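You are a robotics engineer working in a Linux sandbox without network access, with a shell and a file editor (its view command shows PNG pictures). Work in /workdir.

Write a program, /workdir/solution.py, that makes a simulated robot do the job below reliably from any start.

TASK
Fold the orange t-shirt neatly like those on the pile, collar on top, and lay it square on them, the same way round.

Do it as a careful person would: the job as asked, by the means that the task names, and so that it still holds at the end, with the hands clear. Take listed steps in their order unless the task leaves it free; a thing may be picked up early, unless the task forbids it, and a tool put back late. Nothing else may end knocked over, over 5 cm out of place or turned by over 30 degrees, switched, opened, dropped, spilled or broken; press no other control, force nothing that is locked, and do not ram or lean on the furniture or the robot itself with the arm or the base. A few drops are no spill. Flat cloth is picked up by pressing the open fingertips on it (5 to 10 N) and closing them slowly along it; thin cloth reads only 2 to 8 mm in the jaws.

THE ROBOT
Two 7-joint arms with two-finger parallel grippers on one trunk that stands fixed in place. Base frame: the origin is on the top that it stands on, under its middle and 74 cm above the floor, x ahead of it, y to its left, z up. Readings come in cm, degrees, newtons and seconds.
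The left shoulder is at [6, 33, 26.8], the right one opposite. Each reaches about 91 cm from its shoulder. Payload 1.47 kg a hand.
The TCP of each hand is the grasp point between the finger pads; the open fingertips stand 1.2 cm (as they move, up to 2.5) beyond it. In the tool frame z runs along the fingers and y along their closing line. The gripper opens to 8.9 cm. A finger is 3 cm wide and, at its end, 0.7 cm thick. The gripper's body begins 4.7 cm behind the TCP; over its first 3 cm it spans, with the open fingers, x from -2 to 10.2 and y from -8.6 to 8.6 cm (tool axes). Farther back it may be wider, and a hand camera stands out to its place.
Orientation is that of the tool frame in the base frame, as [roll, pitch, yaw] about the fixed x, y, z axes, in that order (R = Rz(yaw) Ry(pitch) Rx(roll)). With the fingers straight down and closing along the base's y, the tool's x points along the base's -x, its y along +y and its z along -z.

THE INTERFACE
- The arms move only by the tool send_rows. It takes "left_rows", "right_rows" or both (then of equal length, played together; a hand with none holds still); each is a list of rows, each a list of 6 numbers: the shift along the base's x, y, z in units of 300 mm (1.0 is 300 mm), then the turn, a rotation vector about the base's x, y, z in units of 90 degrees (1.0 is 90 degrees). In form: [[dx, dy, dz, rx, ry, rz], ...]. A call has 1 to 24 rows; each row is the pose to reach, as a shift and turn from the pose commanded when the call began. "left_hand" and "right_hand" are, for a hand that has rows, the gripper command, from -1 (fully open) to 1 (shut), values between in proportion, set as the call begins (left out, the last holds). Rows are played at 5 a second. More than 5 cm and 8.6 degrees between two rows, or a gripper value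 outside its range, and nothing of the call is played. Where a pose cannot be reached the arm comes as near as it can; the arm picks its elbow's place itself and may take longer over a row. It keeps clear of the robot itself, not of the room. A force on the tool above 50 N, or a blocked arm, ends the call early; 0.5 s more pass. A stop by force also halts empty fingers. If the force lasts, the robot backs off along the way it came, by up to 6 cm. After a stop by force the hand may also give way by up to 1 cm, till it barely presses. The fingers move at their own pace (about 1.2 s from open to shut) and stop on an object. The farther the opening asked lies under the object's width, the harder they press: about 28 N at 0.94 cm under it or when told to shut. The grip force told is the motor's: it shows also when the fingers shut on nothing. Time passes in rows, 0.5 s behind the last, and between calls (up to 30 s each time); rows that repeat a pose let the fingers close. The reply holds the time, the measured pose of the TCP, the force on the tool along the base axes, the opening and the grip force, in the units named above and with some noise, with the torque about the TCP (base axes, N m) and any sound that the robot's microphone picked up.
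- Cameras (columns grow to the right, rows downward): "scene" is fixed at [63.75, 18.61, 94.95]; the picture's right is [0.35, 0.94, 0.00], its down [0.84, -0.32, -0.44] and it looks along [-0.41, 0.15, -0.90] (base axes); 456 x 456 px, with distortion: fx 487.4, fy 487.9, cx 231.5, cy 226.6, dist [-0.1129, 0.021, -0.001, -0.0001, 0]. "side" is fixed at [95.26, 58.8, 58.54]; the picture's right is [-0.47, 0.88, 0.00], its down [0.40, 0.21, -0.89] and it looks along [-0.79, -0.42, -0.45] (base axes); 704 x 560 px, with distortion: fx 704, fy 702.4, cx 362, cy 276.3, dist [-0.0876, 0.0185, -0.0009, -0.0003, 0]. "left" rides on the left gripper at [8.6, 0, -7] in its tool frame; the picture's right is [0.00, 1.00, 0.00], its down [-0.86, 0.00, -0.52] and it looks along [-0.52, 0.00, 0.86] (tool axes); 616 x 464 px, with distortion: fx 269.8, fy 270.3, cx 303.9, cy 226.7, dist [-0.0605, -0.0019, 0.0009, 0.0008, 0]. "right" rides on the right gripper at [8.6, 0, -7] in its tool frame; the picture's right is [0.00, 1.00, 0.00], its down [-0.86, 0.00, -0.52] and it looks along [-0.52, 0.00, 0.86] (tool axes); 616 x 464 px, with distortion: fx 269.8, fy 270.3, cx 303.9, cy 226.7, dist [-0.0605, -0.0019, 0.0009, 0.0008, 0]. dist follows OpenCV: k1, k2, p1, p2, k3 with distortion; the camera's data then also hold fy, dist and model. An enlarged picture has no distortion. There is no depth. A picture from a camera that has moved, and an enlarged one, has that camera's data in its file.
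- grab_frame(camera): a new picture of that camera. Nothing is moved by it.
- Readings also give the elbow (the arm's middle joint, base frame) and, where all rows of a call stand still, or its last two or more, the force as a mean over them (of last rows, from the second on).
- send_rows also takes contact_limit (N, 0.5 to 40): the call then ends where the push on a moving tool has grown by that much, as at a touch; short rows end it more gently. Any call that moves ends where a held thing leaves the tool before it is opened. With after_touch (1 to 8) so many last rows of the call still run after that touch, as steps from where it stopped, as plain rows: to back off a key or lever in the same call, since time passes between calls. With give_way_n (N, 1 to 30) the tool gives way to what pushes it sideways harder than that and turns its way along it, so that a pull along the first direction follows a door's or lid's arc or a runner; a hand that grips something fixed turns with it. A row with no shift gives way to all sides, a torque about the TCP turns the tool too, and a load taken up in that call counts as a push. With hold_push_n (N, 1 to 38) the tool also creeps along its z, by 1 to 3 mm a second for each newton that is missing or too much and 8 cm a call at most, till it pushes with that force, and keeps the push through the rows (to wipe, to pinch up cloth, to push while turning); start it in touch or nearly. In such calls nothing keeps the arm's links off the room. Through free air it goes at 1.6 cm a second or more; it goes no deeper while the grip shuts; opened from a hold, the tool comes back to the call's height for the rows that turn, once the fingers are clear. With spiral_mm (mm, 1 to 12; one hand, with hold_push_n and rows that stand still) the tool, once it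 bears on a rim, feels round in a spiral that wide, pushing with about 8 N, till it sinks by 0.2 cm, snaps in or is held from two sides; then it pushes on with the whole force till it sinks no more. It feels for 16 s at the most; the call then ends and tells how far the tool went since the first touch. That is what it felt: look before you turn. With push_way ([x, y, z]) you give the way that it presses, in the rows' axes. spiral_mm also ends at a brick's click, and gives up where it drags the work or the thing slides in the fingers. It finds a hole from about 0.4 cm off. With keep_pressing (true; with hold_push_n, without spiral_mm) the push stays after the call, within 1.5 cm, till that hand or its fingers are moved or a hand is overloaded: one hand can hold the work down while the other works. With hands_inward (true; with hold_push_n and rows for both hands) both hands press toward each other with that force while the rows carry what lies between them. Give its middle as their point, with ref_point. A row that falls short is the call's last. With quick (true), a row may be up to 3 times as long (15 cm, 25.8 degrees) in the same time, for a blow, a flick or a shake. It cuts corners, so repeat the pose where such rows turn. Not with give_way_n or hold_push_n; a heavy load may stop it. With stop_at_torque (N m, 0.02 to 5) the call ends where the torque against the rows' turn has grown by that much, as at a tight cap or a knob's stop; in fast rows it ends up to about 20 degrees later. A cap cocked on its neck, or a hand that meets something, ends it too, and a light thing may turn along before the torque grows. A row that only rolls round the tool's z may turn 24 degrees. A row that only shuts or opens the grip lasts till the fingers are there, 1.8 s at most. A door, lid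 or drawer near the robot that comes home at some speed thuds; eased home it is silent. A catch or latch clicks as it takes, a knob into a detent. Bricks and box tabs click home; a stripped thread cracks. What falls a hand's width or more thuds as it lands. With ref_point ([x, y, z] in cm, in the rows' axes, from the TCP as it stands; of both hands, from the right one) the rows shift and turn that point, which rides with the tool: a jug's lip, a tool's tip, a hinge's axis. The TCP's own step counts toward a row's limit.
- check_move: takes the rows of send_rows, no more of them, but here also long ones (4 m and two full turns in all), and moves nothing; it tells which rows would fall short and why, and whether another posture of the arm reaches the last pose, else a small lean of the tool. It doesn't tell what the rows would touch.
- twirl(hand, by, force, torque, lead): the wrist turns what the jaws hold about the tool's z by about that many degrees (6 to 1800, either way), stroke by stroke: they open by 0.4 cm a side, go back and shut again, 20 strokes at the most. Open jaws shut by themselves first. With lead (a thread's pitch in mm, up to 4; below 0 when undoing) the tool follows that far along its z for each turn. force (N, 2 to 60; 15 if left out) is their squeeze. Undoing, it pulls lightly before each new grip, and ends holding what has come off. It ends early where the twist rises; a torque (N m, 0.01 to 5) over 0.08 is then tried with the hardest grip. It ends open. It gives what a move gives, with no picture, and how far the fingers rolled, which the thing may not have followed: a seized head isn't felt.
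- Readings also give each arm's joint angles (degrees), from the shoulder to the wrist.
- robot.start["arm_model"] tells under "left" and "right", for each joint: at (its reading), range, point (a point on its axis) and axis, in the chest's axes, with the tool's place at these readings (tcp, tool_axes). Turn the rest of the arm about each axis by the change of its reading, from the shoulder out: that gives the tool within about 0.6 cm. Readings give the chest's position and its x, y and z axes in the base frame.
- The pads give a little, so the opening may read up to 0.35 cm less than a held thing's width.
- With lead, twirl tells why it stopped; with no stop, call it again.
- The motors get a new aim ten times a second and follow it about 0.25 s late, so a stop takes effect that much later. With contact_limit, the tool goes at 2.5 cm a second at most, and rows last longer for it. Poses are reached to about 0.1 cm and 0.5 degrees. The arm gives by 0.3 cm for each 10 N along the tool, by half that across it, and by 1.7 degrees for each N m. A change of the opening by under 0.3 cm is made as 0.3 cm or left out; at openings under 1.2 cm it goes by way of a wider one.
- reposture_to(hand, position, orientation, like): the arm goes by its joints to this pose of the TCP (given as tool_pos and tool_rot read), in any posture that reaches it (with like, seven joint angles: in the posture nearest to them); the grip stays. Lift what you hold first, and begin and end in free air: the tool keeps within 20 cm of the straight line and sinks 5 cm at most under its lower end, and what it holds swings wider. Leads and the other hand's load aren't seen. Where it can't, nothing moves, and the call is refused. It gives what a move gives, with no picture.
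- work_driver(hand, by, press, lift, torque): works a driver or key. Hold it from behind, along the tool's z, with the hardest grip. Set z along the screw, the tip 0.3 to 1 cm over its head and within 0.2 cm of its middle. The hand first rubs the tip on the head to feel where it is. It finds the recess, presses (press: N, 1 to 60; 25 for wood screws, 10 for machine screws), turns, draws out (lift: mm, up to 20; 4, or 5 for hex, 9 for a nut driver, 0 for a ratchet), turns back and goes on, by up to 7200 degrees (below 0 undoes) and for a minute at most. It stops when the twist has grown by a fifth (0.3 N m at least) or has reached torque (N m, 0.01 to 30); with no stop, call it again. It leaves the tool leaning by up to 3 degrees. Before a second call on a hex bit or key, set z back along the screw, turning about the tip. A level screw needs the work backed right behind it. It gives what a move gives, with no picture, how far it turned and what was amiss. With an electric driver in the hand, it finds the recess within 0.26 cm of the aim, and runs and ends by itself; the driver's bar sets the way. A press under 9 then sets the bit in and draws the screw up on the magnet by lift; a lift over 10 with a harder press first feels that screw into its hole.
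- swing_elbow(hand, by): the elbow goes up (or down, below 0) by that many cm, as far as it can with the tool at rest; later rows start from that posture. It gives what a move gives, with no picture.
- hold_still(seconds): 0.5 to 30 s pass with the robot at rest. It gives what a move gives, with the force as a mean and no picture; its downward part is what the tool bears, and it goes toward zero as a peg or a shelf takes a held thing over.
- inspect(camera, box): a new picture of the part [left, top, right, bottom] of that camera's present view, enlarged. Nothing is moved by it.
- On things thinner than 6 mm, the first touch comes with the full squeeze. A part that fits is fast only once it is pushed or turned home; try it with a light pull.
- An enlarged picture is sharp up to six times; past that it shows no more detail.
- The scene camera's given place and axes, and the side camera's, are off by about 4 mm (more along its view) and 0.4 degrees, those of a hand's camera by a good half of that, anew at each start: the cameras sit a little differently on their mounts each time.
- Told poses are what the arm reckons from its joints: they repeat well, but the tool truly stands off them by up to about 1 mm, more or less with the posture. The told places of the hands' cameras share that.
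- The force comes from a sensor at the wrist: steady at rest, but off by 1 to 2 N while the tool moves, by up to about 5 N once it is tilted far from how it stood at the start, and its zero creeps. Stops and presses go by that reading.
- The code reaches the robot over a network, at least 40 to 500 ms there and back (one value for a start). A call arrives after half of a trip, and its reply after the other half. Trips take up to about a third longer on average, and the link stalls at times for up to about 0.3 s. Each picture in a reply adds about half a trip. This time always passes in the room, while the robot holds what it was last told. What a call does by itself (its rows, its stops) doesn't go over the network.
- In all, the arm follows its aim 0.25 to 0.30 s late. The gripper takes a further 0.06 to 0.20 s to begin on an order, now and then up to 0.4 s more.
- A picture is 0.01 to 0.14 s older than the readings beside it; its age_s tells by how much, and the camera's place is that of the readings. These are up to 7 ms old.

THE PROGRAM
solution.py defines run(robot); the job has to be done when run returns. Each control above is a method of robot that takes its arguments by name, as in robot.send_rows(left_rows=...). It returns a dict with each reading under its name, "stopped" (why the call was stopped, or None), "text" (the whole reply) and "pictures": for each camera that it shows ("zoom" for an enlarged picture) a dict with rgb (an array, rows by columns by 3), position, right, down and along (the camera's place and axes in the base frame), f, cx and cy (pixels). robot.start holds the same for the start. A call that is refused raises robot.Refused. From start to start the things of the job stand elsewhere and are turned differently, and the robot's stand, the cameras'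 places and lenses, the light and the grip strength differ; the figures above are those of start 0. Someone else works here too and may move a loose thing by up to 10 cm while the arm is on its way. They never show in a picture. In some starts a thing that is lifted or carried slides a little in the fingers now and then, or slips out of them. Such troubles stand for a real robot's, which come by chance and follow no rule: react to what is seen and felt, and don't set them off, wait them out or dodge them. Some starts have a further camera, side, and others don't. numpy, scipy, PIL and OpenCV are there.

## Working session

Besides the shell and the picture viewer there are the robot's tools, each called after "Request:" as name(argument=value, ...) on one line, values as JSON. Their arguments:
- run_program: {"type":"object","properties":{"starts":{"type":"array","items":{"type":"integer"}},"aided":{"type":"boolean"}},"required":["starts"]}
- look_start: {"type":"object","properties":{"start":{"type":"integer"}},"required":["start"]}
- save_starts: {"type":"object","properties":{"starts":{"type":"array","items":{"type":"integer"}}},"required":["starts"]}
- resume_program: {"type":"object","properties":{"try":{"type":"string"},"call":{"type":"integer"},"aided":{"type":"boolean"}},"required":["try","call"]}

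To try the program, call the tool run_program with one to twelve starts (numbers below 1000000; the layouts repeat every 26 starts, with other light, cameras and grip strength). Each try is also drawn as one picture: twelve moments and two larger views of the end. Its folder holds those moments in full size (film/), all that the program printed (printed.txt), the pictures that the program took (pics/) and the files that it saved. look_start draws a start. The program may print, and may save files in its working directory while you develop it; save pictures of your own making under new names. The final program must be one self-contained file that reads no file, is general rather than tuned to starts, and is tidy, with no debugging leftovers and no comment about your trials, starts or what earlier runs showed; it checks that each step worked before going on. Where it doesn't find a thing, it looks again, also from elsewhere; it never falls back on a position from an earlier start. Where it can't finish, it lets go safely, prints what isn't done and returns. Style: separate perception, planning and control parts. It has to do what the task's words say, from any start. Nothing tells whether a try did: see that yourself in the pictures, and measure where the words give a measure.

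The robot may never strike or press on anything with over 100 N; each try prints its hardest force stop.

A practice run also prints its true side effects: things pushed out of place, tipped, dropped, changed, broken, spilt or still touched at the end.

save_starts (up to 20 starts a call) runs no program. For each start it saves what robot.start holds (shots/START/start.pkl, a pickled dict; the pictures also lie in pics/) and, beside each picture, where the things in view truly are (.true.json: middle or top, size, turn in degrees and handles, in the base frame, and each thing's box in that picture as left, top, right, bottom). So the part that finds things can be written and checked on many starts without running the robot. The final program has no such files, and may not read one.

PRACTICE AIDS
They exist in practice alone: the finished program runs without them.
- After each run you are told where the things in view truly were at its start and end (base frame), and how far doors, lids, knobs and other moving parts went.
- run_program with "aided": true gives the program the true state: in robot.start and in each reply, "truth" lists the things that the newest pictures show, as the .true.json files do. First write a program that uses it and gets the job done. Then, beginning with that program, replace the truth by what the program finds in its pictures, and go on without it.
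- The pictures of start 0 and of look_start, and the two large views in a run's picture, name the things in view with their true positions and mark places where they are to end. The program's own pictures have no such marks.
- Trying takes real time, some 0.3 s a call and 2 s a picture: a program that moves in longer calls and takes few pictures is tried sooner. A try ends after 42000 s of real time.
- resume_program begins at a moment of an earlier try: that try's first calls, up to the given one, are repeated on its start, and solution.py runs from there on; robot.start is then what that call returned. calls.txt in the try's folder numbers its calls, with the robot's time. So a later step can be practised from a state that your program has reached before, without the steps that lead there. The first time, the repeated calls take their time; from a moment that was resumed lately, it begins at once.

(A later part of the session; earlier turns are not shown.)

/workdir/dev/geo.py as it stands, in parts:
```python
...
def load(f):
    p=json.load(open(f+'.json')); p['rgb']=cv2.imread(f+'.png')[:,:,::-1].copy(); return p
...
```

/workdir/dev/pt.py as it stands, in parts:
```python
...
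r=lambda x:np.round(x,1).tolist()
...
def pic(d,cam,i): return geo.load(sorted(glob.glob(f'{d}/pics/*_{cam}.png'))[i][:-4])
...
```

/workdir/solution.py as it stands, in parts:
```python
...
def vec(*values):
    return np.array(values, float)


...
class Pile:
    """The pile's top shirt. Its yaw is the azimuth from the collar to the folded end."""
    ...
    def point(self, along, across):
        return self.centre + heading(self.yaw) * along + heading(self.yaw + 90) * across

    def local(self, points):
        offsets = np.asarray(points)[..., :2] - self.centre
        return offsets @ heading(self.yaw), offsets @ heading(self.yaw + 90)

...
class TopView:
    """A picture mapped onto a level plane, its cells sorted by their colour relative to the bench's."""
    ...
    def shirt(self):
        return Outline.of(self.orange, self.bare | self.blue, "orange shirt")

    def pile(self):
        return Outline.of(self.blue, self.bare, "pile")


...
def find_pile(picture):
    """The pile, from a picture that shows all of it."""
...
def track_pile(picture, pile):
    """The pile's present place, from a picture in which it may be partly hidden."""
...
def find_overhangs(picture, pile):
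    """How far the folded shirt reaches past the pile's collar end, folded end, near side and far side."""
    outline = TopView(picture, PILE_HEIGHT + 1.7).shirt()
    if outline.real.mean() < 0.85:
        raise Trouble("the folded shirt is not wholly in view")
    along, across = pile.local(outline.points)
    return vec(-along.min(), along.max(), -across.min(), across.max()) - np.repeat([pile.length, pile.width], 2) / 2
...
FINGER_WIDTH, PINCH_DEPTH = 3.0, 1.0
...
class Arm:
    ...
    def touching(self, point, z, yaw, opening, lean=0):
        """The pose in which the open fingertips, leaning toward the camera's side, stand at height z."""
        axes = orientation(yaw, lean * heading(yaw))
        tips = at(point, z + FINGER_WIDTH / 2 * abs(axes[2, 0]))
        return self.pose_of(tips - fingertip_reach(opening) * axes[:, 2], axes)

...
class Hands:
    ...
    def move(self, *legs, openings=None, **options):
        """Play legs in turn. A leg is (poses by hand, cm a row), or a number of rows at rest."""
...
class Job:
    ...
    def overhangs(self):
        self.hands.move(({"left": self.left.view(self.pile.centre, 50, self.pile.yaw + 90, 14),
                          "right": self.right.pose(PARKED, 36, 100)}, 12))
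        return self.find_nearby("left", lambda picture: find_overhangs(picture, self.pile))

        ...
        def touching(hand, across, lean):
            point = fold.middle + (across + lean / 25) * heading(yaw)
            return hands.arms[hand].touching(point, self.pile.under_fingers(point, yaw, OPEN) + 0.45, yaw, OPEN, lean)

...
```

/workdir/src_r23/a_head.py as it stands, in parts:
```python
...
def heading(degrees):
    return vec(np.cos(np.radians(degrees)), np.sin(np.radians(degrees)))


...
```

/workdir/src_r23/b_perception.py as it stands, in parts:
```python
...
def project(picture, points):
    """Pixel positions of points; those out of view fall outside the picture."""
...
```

View /workdir/out/a.png

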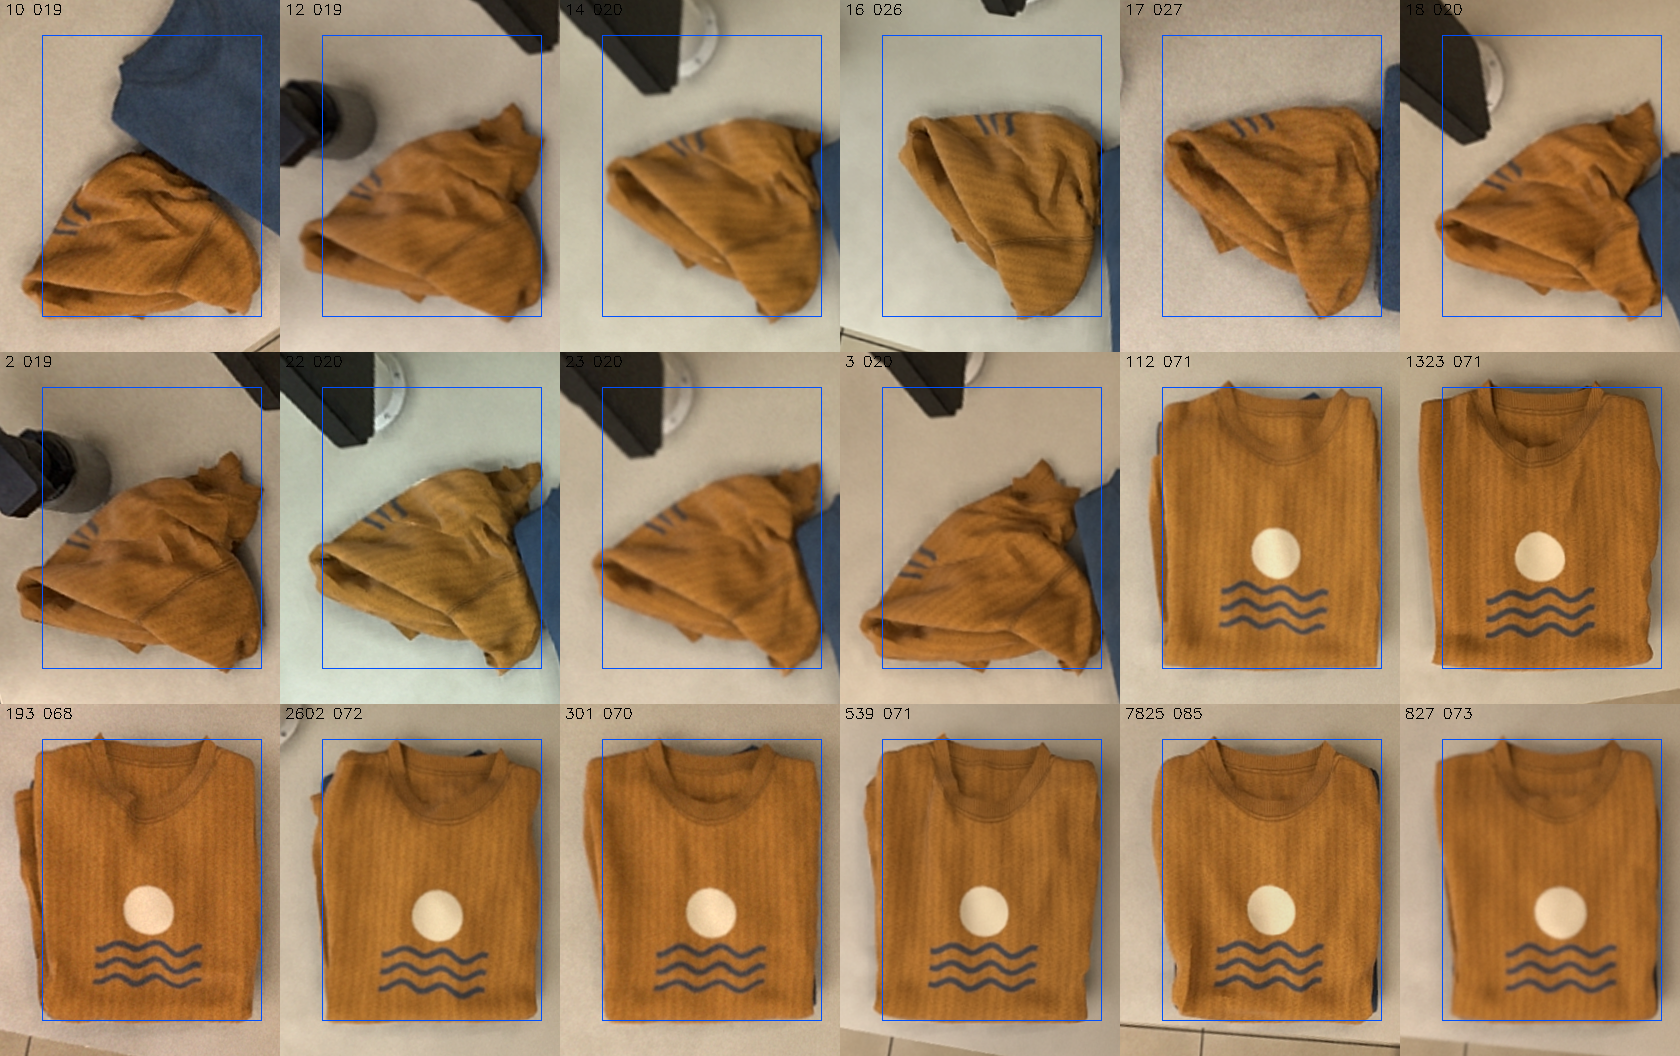

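```bash
cd /workdir && python3 dev/strip.py 023 112 1323 193 2602 301 539 7825 827; cat runs/023_start193/log.txt | tail -75 | cut -c1-230
```

```text
t=2.2 fetch_pile/survey | l [0.9,60.5,44.5] L12 F[0.1,-0.3,0.0] w8.88 el-20 j7 6 | r [35.9,9.2,34.4] L0 F[-0.1,0.2,0.2] w8.88 el24 j7 -65 
t=3.4 fetch_pile/survey | l [5.2,59.2,48.8] L17 F[-0.1,0.2,-0.3] w8.88 el-21 j7 -52 | r [40.9,-0.1,36.0] L0 F[-0.9,0.4,0.1] w8.88 el18 j7 -43 
   look left  own [[18.1,46.7,0.1],[6.5,47.1,1.8],[23.4,48.2,0.1],[8.1,24.7,0.1]] neck [-3.0,47.8,1.3] top 8.3 size None
   > find_pile Pile [11.8, 77.9] 13.7 27.5x35.6
t=4.3 fetch_pile/survey | l [5.2,59.2,48.8] L17 F[-0.4,-0.0,-0.1] w8.88 el-21 j7 -51 | r [40.9,0.0,36.0] L0 F[-0.1,0.4,0.1] w8.88 el18 j7 -43 
   look left  own [[18.1,46.7,0.1],[6.5,47.1,1.8],[23.4,48.2,0.1],[8.1,24.7,0.1]] neck [-3.0,47.8,1.3] top 8.3 size None
   > find_heap Heap [10.1, 40.5] tip [24.5, 48.3] side 10
   > plan_fetch -11 -3
t=6.7 fetch_pile/push_pile | l [9.1,95.0,6.0] L9 F[-0.1,0.3,-0.8] w8.88 el-7 j7 33 
t=9.1 fetch_pile/push_pile/feel | l [9.1,95.1,1.8] L8 F[0.1,-0.6,3.2] w8.88 el-7 j7 33 
t=12.3 fetch_pile/push_pile | l [12.4,84.4,15.2] L0 F[-0.1,-0.2,0.2] w8.88 el-7 j7 37 
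t=14.6 fetch_pile/survey | l [5.3,59.2,48.7] L17 F[-0.3,-0.0,0.3] w8.88 el-22 j7 -50 | r [40.9,0.0,36.0] L0 F[-0.2,0.2,0.3] w8.88 el18 j7 -43 
   look left  own [[18.1,46.7,0.1],[6.5,46.8,1.9],[23.4,48.2,0.1],[8.1,24.7,0.1]] neck [-2.9,47.7,1.3] top 8.3 size None
   > track_pile Pile [14.9, 67.2] 13.2 27.5x35.6
t=16.3 take_sleeves/take_loose_sleeve/survey | l [5.2,59.2,48.9] L17 F[0.0,-0.1,0.0] w8.88 el-22 j7 -50 | r [40.9,0.0,36.0] L0 F[-0.5,-0.1,-0.1] w8.88 el18 j7 -43 
   look left  own [[18.1,46.7,0.1],[6.5,46.8,1.9],[23.4,48.2,0.1],[8.1,24.7,0.1]] neck [-2.9,47.7,1.3] top 8.3 size None
   > find_loose_sleeve Grip [22.5, 45.4] 62
t=17.7 take_sleeves/take_loose_sleeve | l [22.5,45.4,25.1] L0 F[-0.5,-0.8,-0.2] w8.88 el-16 j7 37 
   look left  own [[18.1,46.7,0.1],[6.5,46.8,1.9],[23.4,48.2,0.1],[8.1,24.7,0.1]] neck [-2.9,47.7,1.3] top 8.3 size None top [14.5,66.7] 14 low [13.0,66.6] 11
   > find_loose_sleeve Grip [22.2, 45.7] 40
t=19.2 take_sleeves/take_loose_sleeve/pinch/pinch/press | l [22.3,45.8,2.7] L0 F[-0.4,0.7,6.2] w6.08 el-8 j7 30 
t=22.2 take_sleeves/take_loose_sleeve/pinch/pinch | l [22.2,45.7,5.4] L0 F[-0.1,0.1,-0.5] w0.55 el-10 j7 26 
t=26.1 take_sleeves | l [25.5,63.2,52.0] L19 F[-0.1,0.1,-0.7] w0.53 el-11 j7 35 | r [13.5,30.4,32.9] L17 F[-0.1,-0.0,-0.1] w8.88 el24 j7 2 
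   look right  own [[19.8,49.8,0.1],[18.0,52.8,3.9],[28.1,64.9,48.9],[7.4,38.9,0.2]] neck [25.7,64.3,14.3] top 51.9 size None top [14.5,66.7] 14 low [13.0,66.6] 11
   > find_trailing_sleeve Grip [7.9, 41.9] 77
t=27.8 take_sleeves/take/pinch/pinch/press | r [7.8,41.9,2.6] L0 F[-0.6,-0.7,4.0] w5.0 el27 j7 47 
t=30.6 take_sleeves/take/pinch/pinch | r [8.0,41.9,5.3] L0 F[-0.0,0.1,0.7] w0.25 el27 j7 46 
t=36.7 spread_hem | l [-9.8,72.0,27.2] L0 F[0.1,-0.1,-0.3] w0.53 el-18 j7 26 | r [5.7,13.9,27.2] L15 F[-0.2,0.5,-0.2] w0.25 el19 j7 -14 
t=37.9 spread_hem | l [-11.5,71.5,14.0] L0 F[-0.2,-0.1,-0.2] w0.53 el-18 j7 25 | r [4.0,13.4,14.0] L17 F[-0.1,0.4,0.2] w0.25 el21 j7 -18 
t=41.3 spread_hem/release | l [18.1,38.0,30.8] L17 F[0.3,0.0,0.0] w6.0 el-26 j7 -35 
   look left  own [[28.0,35.5,0.2],[15.0,78.5,5.3],[-12.6,73.3,0.1],[4.2,10.7,11.5]] neck [-7.2,42.6,0.2] top 13.1 size None top [14.5,66.7] 14 low [13.0,66.6] 11
   > find_hem Grip [24.9, 45.8] 11
t=42.9 spread_hem/take/pinch/pinch/press | l [25.0,45.9,2.5] L0 F[-1.0,-0.0,3.7] w5.05 el-7 j7 4 
t=43.6 spread_hem/take/pinch/pinch/press | l [25.1,45.9,2.5] L0 F[-1.7,0.1,6.3] w5.05 el-7 j7 4 
t=47.4 spread_hem/take/pinch/pinch | l [24.9,45.9,5.1] L0 F[-0.6,0.6,-0.2] w0.45 el-8 j7 1 
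t=53.6 spread_shoulder | l [11.9,71.2,27.5] L0 F[-0.1,-0.4,-0.6] w0.45 el-14 j7 38 | r [11.9,15.0,24.5] L10 F[-0.3,0.7,-0.4] w0.25 el22 j7 -84 
t=55.8 spread_shoulder | l [35.0,71.3,7.2] L0 F[-0.8,-0.4,0.5] w0.45 el1 j7 58 | r [35.0,15.0,4.1] L0 F[-0.1,1.0,0.1] w0.25 el29 j7 -98 
t=58.6 spread_shoulder/release | r [18.0,16.1,28.8] L17 F[0.4,0.4,0.0] w5.0 el13 j7 -25 
   look right  own [[28.4,71.2,5.2],[3.3,72.4,5.1],[2.1,42.0,0.1],[37.3,15.2,-1.1]] neck [0.8,18.7,1.2] top 10.4 size None top [14.5,66.7] 14 low [13.0,66.6] 11
   > find_shoulder Grip [13.5, 15.1] 74
t=60.1 spread_shoulder/take/pinch/pinch/press | r [13.5,15.2,2.5] L0 F[-0.3,-1.4,5.1] w5.05 el12 j7 3 
t=63.5 spread_shoulder/take/pinch/pinch | r [13.6,15.1,5.3] L0 F[-0.1,0.5,-0.1] w0.35 el13 j7 6 
t=69.7 tuck_sides | l [4.6,71.8,31.6] L0 F[0.2,-1.3,-0.9] w0.45 el-16 j7 29 | r [4.0,9.5,28.8] L28 F[-0.1,1.3,-0.1] w0.35 el15 j7 -10 
t=72.5 tuck_sides | l [29.9,71.8,7.1] L0 F[-1.3,-1.0,1.5] w0.45 el-3 j7 55 | r [30.7,9.5,3.4] L1 F[-1.1,0.6,1.2] w0.35 el17 j7 -37 
t=75.6 tuck_sides/release | l [20.1,48.1,40.8] L17 F[-0.5,0.2,-0.4] w4.45 el-19 j7 67 | r [20.0,21.1,38.8] L17 F[-0.1,0.4,-0.1] w4.47 el10 j7 -19 
   look left  own [[22.1,72.6,4.2],[13.2,74.1,4.1],[25.2,23.3,0.1],[11.1,18.5,0.6]] neck [19.4,7.4,0.2] top 6.2 size None top [14.5,66.7] 14 low [13.0,66.6] 11
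   look right  own [[22.1,72.6,4.2],[13.2,74.1,4.1],[25.2,23.3,0.1],[11.1,18.5,0.6]] neck [19.4,7.4,0.2] top 6.2 size None top [14.5,66.7] 14 low [13.0,66.6] 11
   > find_cross_fold Fold [18.5, 42.1] yaw 91.0 width 26.0
t=78.3 take_strip/pinch_layers/press | l [11.3,42.1,1.7] L0 F[-3.3,0.4,8.2] w8.93 el-13 j7 161 | r [24.2,42.4,2.6] L42 F[-0.6,-0.3,4.6] w8.93 el41 j7 -111 
t=79.1 take_strip/pinch_layers/press | r [24.2,42.4,2.6] L42 F[-0.2,-1.2,8.1] w8.95 el41 j7 -111 
t=82.9 take_strip/pinch_layers | l [11.5,42.1,2.9] L0 F[1.3,-1.6,8.0] w0.75 el-14 j7 157 | r [24.3,42.6,3.6] L42 F[0.4,2.3,8.4] w0.8 el41 j7 -111 
t=83.8 take_strip/pinch_layers | l [11.3,42.1,5.6] L0 F[-0.4,-0.3,-0.2] w0.72 el-16 j7 150 | r [24.2,42.3,6.1] L42 F[0.1,0.5,0.8] w0.68 el41 j7 -109 
t=86.8 lay_on_pile | l [10.6,37.2,40.1] L0 F[1.4,0.4,-1.2] w0.72 el-24 j7 147 | r [25.1,37.1,39.9] L42 F[-1.8,0.4,-0.6] w0.68 el38 j7 -92 
t=90.2 lay_on_pile | l [-4.8,70.1,40.1] L1 F[0.5,-1.5,-1.0] w0.68 el-18 j7 32 | r [-1.5,55.9,39.8] L47 F[-0.5,1.6,-0.9] w0.65 el21 j7 19 
   look left  own [[-0.1,55.5,7.9],[-3.5,70.8,6.9],[-0.6,64.7,15.9],[-4.9,64.5,12.3]] neck [-5.2,65.3,5.0] top 41.1 size None top [14.5,66.7] 14 low [13.0,66.6] 11
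   > track_pile Pile [14.1, 67.1] 13.5 27.5x35.6
t=94.6 lay_on_pile | l [27.1,77.7,8.4] L13 F[-1.6,-2.3,0.5] w0.72 el1 j7 65 | r [30.6,63.6,8.2] L50 F[-1.7,1.1,2.4] w0.68 el39 j7 -31 
t=98.1 lay_on_pile/release | l [28.3,76.7,16.1] L12 F[-0.8,0.4,0.0] w4.0 el-0 j7 65 | r [30.6,38.5,30.1] L46 F[-0.1,0.4,0.0] w4.0 el38 j7 -34 
PILE [14.1, 67.1] 13.5
t=99.6 check_result/overhangs | l [15.1,60.8,40.8] L14 F[-0.2,0.4,-0.4] w4.0 el-17 j7 67 | r [40.9,-0.4,35.7] L1 F[0.3,0.0,-0.2] w4.0 el35 j7 -14 
   look left  own [[3.9,54.9,5.1],[-0.3,72.0,4.3],[9.3,67.7,4.4],[4.2,65.3,4.6]] neck [-3.1,64.9,4.1] top 8.3 size None top [14.5,66.7] 14 low [13.0,66.6] 11
   > find_overhangs [0.6, 0.7, 1.8, 1.2]
   > plan_return 10.9 0.2
t=101.5 return_pile/push_pile | l [17.9,50.1,6.4] L16 F[-0.5,-0.1,0.1] w8.88 el-11 j7 104 
t=103.8 return_pile/push_pile/feel | l [17.8,50.1,1.8] L16 F[-0.1,0.1,-0.1] w8.88 el-8 j7 110 
t=107.6 return_pile/push_pile | l [15.4,60.8,15.5] L16 F[-0.2,-0.1,-0.2] w8.88 el-14 j7 80 
PILE [11.5, 77.8] 13.6
t=108.9 return_pile/overhangs | l [12.7,71.5,41.0] L14 F[-0.3,0.3,0.0] w8.88 el-13 j7 56 | r [40.9,-0.3,35.7] L1 F[-0.4,0.2,-0.1] w4.0 el35 j7 -14 
   look left  own [[1.2,65.7,5.1],[-3.3,82.6,4.3],[6.4,78.5,4.4],[1.3,76.0,4.6]] neck [-5.9,75.5,4.1] top 8.3 size None top [11.7,77.6] 14 low [10.2,77.4] 13
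   > find_overhangs [0.8, 0.3, 1.6, 1.5]
   > plan_return -0.3 0.0
real 4148
```

View /workdir/out/a.png

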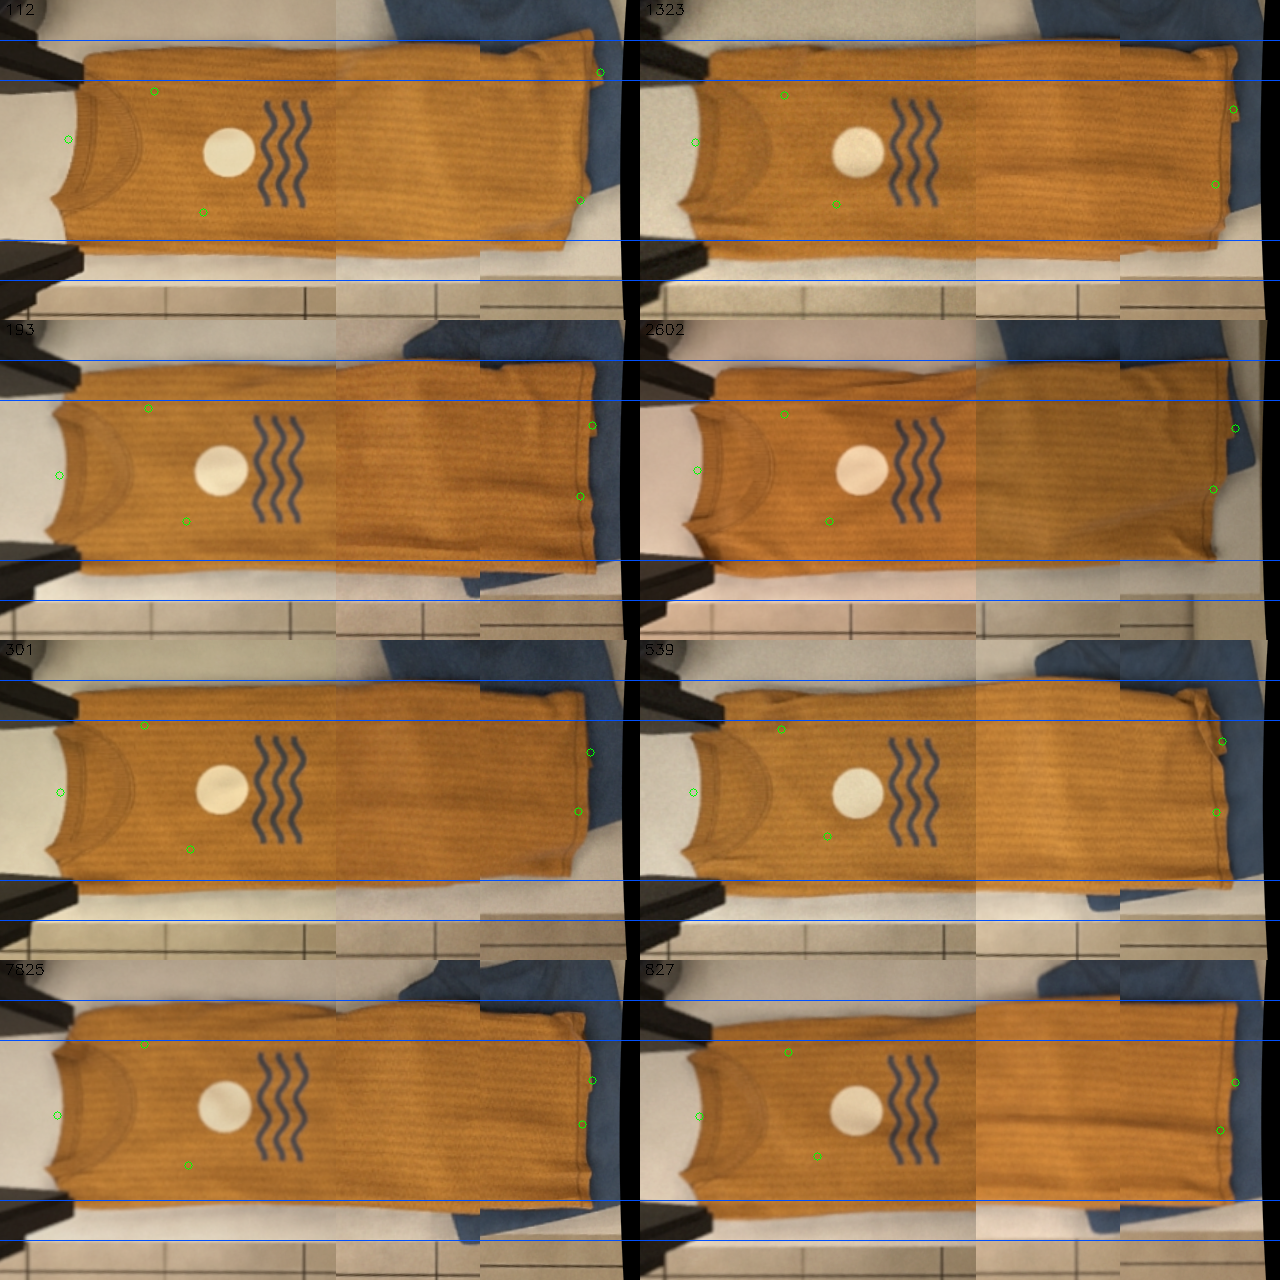

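```bash
cd /workdir && cat src/z_dev.py; cat dev/build.py; ls dev; grep -n "resume\|Resume" -r dev/*.py | head; sed -n '/^def run/,$p' runs/020_start6/solution.py | head -60
```

```text
# ======== development harness
import time, traceback, sys
KEYS = {}
VARIANTS = {}
_t0 = time.time(); _T = {}
def log(*a):
    with open('log.txt', 'a') as f: print(*a, file=f)
def _r(x): return np.round(np.asarray(x, float), 1).tolist()
def _truth(rep):
    for t in rep.get('truth', []) or []:
        _T['shirt' if 'orange' in t['name'] else 'top' if t['centre'][2] > 2 else 'low'] = t
def _who():
    f = sys._getframe(); n = []
    while f:
        if isinstance(f.f_locals.get('self'), (Job, Hands)) and f.f_code.co_name[0] != '_' and f.f_code.co_name not in ('do', 'move'): n.append(f.f_code.co_name)
        f = f.f_back
    return '/'.join(n[::-1])
def take(s, what): pass
_send, _look = Hands._send, Hands.look
def _dsend(s, **a):
    stop = _send(s, **a); hands = [h for h in HANDS if h + '_rows' in a]
    if 1:
        L = s.readings; what = _who(); take(s, what)
        f = lambda h: f"{h[0]} {_r(s.measured(h)[:3])} L{np.linalg.norm(s.measured(h)[4:]):.0f} F{_r(s.force(h))} w{s.opening(h)} el{(BENCH_AXES.T@L[h+'_elbow'])[0]:.0f} j7 {L[h+'_joint angles'][6]:.0f}".replace(', ', ',')
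        log(f"t={L['time_s']} {what} | " + ' | '.join(f(h) for h in hands), stop[:150])
    return stop
def _dlook(s, camera):
    p = _look(s, camera); _truth(s.readings); take(s, p); t = _T.get('shirt'); o = ''
    if t: o += f" own {_r(np.array(t['own_corners'])@BENCH_AXES)} neck {_r(np.array(t['neck'])@BENCH_AXES)} top {t['top_z']} size {t.get('size')}"
    for n in ('top', 'low'):
        if n in _T: o += f" {n} {_r((np.array(_T[n]['centre'])@BENCH_AXES)[:2])} {_T[n]['yaw']-45:.0f}"
    if camera in HANDS: log('   look', camera, o.replace(', ', ','))
    return p
Hands._send, Hands.look = _dsend, _dlook
def _peek(s, c):
    if c in HANDS or c in _cams: s.hands.look(c)
_cams = []
_ts = Job.take_strip
def _dts(s): _peek(s, 'left'); return _ts(s)
Job.take_strip = _dts
_ov = Job.overhangs
def _dov(s): log(f"PILE {_r(s.pile.centre)} {s.pile.yaw:.1f}"); return _ov(s)
Job.overhangs = _dov
def _show(x):
    if isinstance(x, CrossFold): return f"Fold {_r(x.middle)} yaw {x.yaw:.1f} width {x.width:.1f}"
    if isinstance(x, Heap): return f"Heap {_r(x.middle)} tip {_r(x.tip)} side {x.side:.0f}"
    if isinstance(x, Pile): return f"Pile {_r(x.centre)} {x.yaw:.1f} {x.width:.1f}x{x.length:.1f}"
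    if isinstance(x, Grip): return f"Grip {_r(x.point)} {x.ridge:.0f}"
    if isinstance(x, tuple): return ' '.join(map(_show, x))
    return str(_r(x)) if isinstance(x, (np.ndarray, float)) else str(x)
def _wrapf(n, f):
    def g(*a, **k):
        try: x = f(*a, **k)
        except Trouble as e: log('   >', n, 'FAILED', e); raise
        try: log('   >', n, _show(x))
        except Exception: log('   >', n, '?')
        return x
    return g
for _n in list(globals()):
    if _n.startswith(('find_', 'track_', 'plan_', 'overhangs')): globals()[_n] = _wrapf(_n, globals()[_n])
_run = run
def run(robot):
    _cams.extend(robot.start['pictures'])
    if KEYS:
        k = min(KEYS, key=lambda s: np.linalg.norm(np.array(KEYS[s]) - robot.start['left_tool_pos'])); globals().update(VARIANTS.get(k, {})); log('variant', k)
    try: _run(robot)
    except Exception: log(traceback.format_exc()); traceback.print_exc()
    log('real', round(time.time() - _t0))
_rows0 = Hands._rows
def _drows(s, hands, legs):
    rows = _rows0(s, hands, legs)
    for h in hands:
        y = [s.aim[h][3]] + [r[h][3] for r in rows]
        if np.ptp(y) > 150 and s.opening(h) < 1: log('   !! big turn', h, _r(y))
    return rows
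Hands._rows = _drows

import pickle,glob,sys,os
s=''.join(open(f).read() for f in sorted(glob.glob('/workdir/src/[a-y]_*.py')))
if sys.argv[1:]!=['final']:
    V=eval(open('/workdir/dev/variants.py').read())
    KE={k:list(pickle.load(open(f'/workdir/shots/{k}/start.pkl','rb'))['left_tool_pos']) for k in V}
    s+=open('/workdir/src/z_dev.py').read().replace('KEYS = {}',f'KEYS = {KE}').replace('VARIANTS = {}',f'VARIANTS = {V}')
open('/workdir/solution.py','w').write(s); compile(s,'s','exec'); print(len(s.split('\n')),'lines')
brief.py
build.py
build6.py
cat.py
cloth.py
col.py
e1.py
e2.py
e3.py
e6.py
fin.py
fin2.py
gap.py
geo.py
heap.pk
hems.py
hm.py
jit.py
k1.py
kin.py
last.py
lib0.py
lib1.py
lrun.py
m.py
mkheap.py
mock0.py
mont.py
need.py
o1.py
pre.py
pt.py
reach.py
regress.py
res.py
sol_r6.py
stage.py
strip.py
strip2.py
summ.py
t1.py
t2.py
t3.py
t4.py
test_clear.py
v1.py
v2.py
variants.py
world.py
dev/res.py:1:# res.py RUN key=value...: solution.py for a resume at the strip
def run(robot):
    job = Job(robot)
    try:
        job.do()
    except Trouble as trouble:
        job.let_go()
        job.undone.append(str(trouble))
    if job.home and np.linalg.norm(job.pile.centre - job.home.centre) > 5:
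        job.undone.append("the pile is not back in its place")
    print("Not done: " + "; ".join(job.undone) if job.undone else "The shirt lies folded on the pile.")


# ======== development harness
import time, traceback, sys
KEYS = {}
VARIANTS = {}
_t0 = time.time(); _T = {}
def log(*a):
    with open('log.txt', 'a') as f: print(*a, file=f)
def _r(x): return np.round(np.asarray(x, float), 1).tolist()
def _truth(rep):
    for t in rep.get('truth', []) or []:
        _T['shirt' if 'orange' in t['name'] else 'top' if t['centre'][2] > 2 else 'low'] = t
def _who():
    f = sys._getframe(); n = []
    while f:
        if isinstance(f.f_locals.get('self'), (Job, Hands)) and f.f_code.co_name[0] != '_' and f.f_code.co_name not in ('do', 'move'): n.append(f.f_code.co_name)
        f = f.f_back
    return '/'.join(n[::-1])
def take(s, what): pass
_send, _look = Hands._send, Hands.look
def _dsend(s, hands, **a):
    stop = _send(s, hands, **a)
    if 1:
        L = s.readings; what = _who(); take(s, what)
        f = lambda h: f"{h[0]} {_r(s.measured(h)[:3])} L{np.linalg.norm(s.measured(h)[4:]):.0f} F{_r(s.force(h))} w{s.opening(h)} el{(BENCH_AXES.T@L[h+'_elbow'])[0]:.0f} j7 {L[h+'_joint angles'][6]:.0f}".replace(', ', ',')
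        log(f"t={L['time_s']} {what} | " + ' | '.join(f(h) for h in hands), stop[:150])
    return stop
def _dlook(s, camera):
    p = _look(s, camera); _truth(s.readings); take(s, p); t = _T.get('shirt'); o = ''
    if t: o += f" own {_r(np.array(t['own_corners'])@BENCH_AXES)} neck {_r(np.array(t['neck'])@BENCH_AXES)} top {t['top_z']} size {t.get('size')}"
    for n in ('top', 'low'):
        if n in _T: o += f" {n} {_r((np.array(_T[n]['centre'])@BENCH_AXES)[:2])} {_T[n]['yaw']-45:.0f}"
    if camera in HANDS: log('   look', camera, o.replace(', ', ','))
    return p
Hands._send, Hands.look = _dsend, _dlook
def _peek(s, c):
    if c in HANDS or c in _cams: s.hands.look(c)
_cams = []
Job.peek = _peek
def _show(x):
    if isinstance(x, CrossFold): return f"Fold {_r(x.middle)} yaw {x.yaw:.1f} width {x.width:.1f}"
    if isinstance(x, Heap): return f"Heap {_r(x.middle)} tip {_r(x.tip)} side {x.side:.0f}"
    if isinstance(x, Pile): return f"Pile {_r(x.centre)} {x.yaw:.1f} {x.width:.1f}x{x.length:.1f}"
    if isinstance(x, Grip): return f"Grip {_r(x.point)} {x.ridge:.0f}"
    if isinstance(x, tuple): return ' '.join(map(_show, x))
    return str(_r(x)) if isinstance(x, (np.ndarray, float)) else str(x)
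def _wrapf(n, f):
    def g(*a, **k):
        try: x = f(*a, **k)
```

```bash
cd /workdir && cat dev/res.py; cp -r src src_r24; cp solution.py dev/sol_r24_final.py; python3 - <<'EOF'
import sys; sys.path.insert(0,'dev')
from pt import *
d='runs/024_start8320'
P=find_pile(pic(d,'left',1)); print(P)
P=track_pile(pic(d,'left',3),P); print(P)
P=track_pile(geo.load(d+'/pics/056_left'),P); print(P)
print(find_overhangs(geo.load(d+'/pics/061_left'),P))
o=TopView(geo.load(d+'/pics/061_left'),5.6).shirt(); a,c=P.local(o.points)
for s in range(-17,18,2):
    m=(abs(a-s)<.5)&(c<0)
    if m.any(): print(s,r(c[m].min()),end='; ')
EOF
```

```text
# res.py RUN key=value...: solution.py for a resume at the strip
import pickle,glob,sys,re,numpy as np
run=sys.argv[1]; k=int(run.split('start')[1]); K={a.split('=')[0]:eval(a.split('=',1)[1]) for a in sys.argv[2:]}
code=K.pop('code','job.lay_on_pile(job.take_strip()); job.check_result()')
s=''.join(open(f).read() for f in sorted(glob.glob('/workdir/src/[a-z]_*.py')))
st=pickle.load(open(f'/workdir/shots/{k}/start.pkl','rb')); L=open(f'/workdir/runs/{run}/log.txt').read(); L=L[:L.index('take_sleeves')]
m=re.findall(r'Pile \[([-\d.]+), ([-\d.]+)\] ([-\d.]+) ([\d.]+)x([\d.]+)',L)[-1]
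R=dict(K=K,code=code,pile=[float(x) for x in m],start={'chest position':list(st['chest position']),'arm_model':{h:{'point':np.array(st['arm_model'][h]['point']).tolist()} for h in('left','right')}})
s=s.replace('RESUME = None',f'RESUME = {R}'); compile(s,'s','exec'); open('/workdir/solution.py','w').write(s); print(K)
Pile(centre=array([ 8.12444735, 82.27494149]), yaw=np.float64(1.0289516941162806), width=np.float64(27.53364253172717), length=np.float64(35.05280721281608))
Pile(centre=array([10.83090181, 66.63136816]), yaw=np.float64(15.043554523021495), width=np.float64(27.53364253172717), length=np.float64(35.05280721281608))
Pile(centre=array([10.32890886, 65.81491924]), yaw=np.float64(15.27985738229848), width=np.float64(27.53364253172717), length=np.float64(35.05280721281608))
[0.70539294 0.11538737 2.38566802 0.22600036]
-17 -12.5; -15 -13.5; -13 -16.1; -11 -16.0; -9 -15.6; -7 -16.1; -5 -15.9; -3 -14.8; -1 -14.5; 1 -14.2; 3 -13.7; 5 -13.4; 7 -13.2; 9 -12.9; 11 -12.8; 13 -12.6; 15 -12.8; 17 -11.7; 
```

```bash
cd /workdir && cat > dev/res2.py <<'EOF'
# res2.py START file: solution.py for a resume; the file holds the body, with `job` at hand
import pickle,glob,sys,numpy as np
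k=int(sys.argv[1]); s=''.join(open(f).read() for f in sorted(glob.glob('/workdir/src/[a-y]_*.py')))
st=pickle.load(open(f'/workdir/shots/{k%26}/start.pkl','rb'))
start={'chest position':list(st['chest position']),'arm_model':{h:{'point':np.array(st['arm_model'][h]['point']).tolist()} for h in('left','right')}}
s+=f'''
class _Proxy:
    def __init__(s,r): s.r=r; s.start={{**{start!r},**dict(r.start)}}; s.Refused=r.Refused
    def send_rows(s,**a):
        x=s.r.send_rows(**a); print(x['time_s'],x['left_tool_pos'],x['left_contact_force'],x['stopped']); return x
    def grab_frame(s,**a): return s.r.grab_frame(**a)
def run(robot):
    job=Job(_Proxy(robot)); hands=job.hands
'''+''.join('    '+l for l in open(sys.argv[2]))
compile(s,'s','exec'); open('/workdir/solution.py','w').write(s)
EOF
cat > dev/body1.py <<'EOF'
job.pile=pile=Pile(vec(10.33,65.81),15.28,27.53,35.05)
def pat(stations,edge,z,lean=8,opening=4.5):
    legs=[]
    def at_(s,gap,zz): return {"left":job.left.touching(pile.point(s,-(edge+FINGER_WIDTH/2+gap)),zz,pile.yaw+90,opening,lean)}
    legs+=[(at_(stations[0],4,14),12)]
    for s in stations: legs+=[(at_(s,4,z),5),(at_(s,0,z),1.2),2,(at_(s,4,z),2)]
    hands.move(*legs,(at_(stations[-1],4,14),8),openings={"left":opening})
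    print(job.overhangs())
pat([-4,-10.5],13.4,3.0)
pat([-4,-10.5],12.2,4.1)
pat([-7,-12],12.2,4.1,lean=0)
EOF
python3 dev/res2.py 8320 dev/body1.py
```

```text
(no output)
```

Request:
resume_program(try="024_start8320", call=47)

```text
start 8320: the program ran to its end; ended at 126 s after 11 calls; force stops 0; side effects: ts pile was pushed out of place; picture: runs/025_start8320/film.png
truly, at the start (base frame, cm): orange t-shirt middle [34.5, 21.6, 2.8], its own corners (two of the hem, then the upper outer ends) [[44.0, 19.1, 0.1], [38.3, 29.2, 1.8], [48.1, 15.4, 0.1], [20.0, 16.0, 0.1]], the middle of its top edge [33.9, 37.6, 1.3], 18% lying open; folded t-shirt middle [63.3, 52.5, 2.9], turned 47.0 degrees; folded t-shirt middle [62.5, 54.2, 0.9], turned 44.0 degrees
truly, at the end (base frame, cm): orange t-shirt middle [55.3, 38.9, 5.3], its own corners (two of the hem, then the upper outer ends) [[35.9, 37.3, 4.1], [45.5, 50.6, 4.8], [48.2, 43.0, 4.4], [50.5, 47.6, 5.4]], the middle of its top edge [38.5, 46.8, 4.1], 27% lying open; folded t-shirt middle [54.3, 39.6, 2.9], turned 59.0 degrees; folded t-shirt middle [53.0, 40.4, 0.9], turned 58.0 degrees
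107.6 [35.18, 27.76, 5.6] [0.2, 0.1, -0.3] None
109.3 [35.27, 27.64, 16.55] [-0.1, 0.2, -0.3] None
110.7 [50.6, 33.41, 41.11] [-0.1, 0.0, -0.3] None
[0.57477361 0.29442729 1.34380532 0.71371527]
116.3 [35.82, 28.64, 11.61] [0.0, 0.0, -0.5] None
117.1 [35.84, 28.69, 16.58] [0.3, 0.3, 0.4] None
118.4 [50.6, 33.38, 41.13] [-0.2, 0.0, -0.2] None
[0.57477361 0.28875197 0.7284543  0.59870075]
124.0 [34.67, 29.66, 16.35] [-0.2, 0.1, 0.4] None
126.0 [50.58, 33.4, 41.14] [-0.1, 0.0, -0.2] None
[0.50888952 0.36180567 0.29239632 0.76019659]
```

```bash
cd /workdir; ls runs/025_start8320/pics; cat > dev/seq.py <<'EOF'
# left pictures in a given pile frame: seq.py u v yaw files...
import sys; sys.path.insert(0,'dev')
from pt import *
P=Pile(vec(*map(float,sys.argv[1:3])),float(sys.argv[3]),27.3,35.2); I=[]; S=11
for f in sys.argv[4:]:
    p=geo.load(f[:-4]); a,c=np.meshgrid(np.arange(-22,22,1/S),np.arange(-19,17,1/S),indexing='ij')
    pts=P.centre+a[...,None]*heading(P.yaw)+c[...,None]*heading(P.yaw+90)
    col,row=project(p,np.concatenate([pts,np.full(a.shape+(1,),5.6)],-1)); im=cv2.remap(p['rgb'],col,row,cv2.INTER_CUBIC)
    im=np.clip(im.astype(float)*215/np.percentile(im[...,0],97),0,255).astype(np.uint8)[:,:,::-1].copy()
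    cv2.rectangle(im,(int((19-13.65)*S),int((22-17.6)*S)),(int((19+13.65)*S),int((22+17.6)*S)),(255,80,0),1); I.append(im)
cv2.imwrite('out/a.png',np.hstack(I))
EOF
python3 dev/seq.py 10.33 65.81 15.28 runs/024_start8320/pics/061_left.png $(ls runs/025_start8320/pics/*_left.png | tail -3)
```

```text
062_left.json
062_left.png
067_left.json
067_left.png
072_left.json
072_left.png
076_left.json
076_left.png
```

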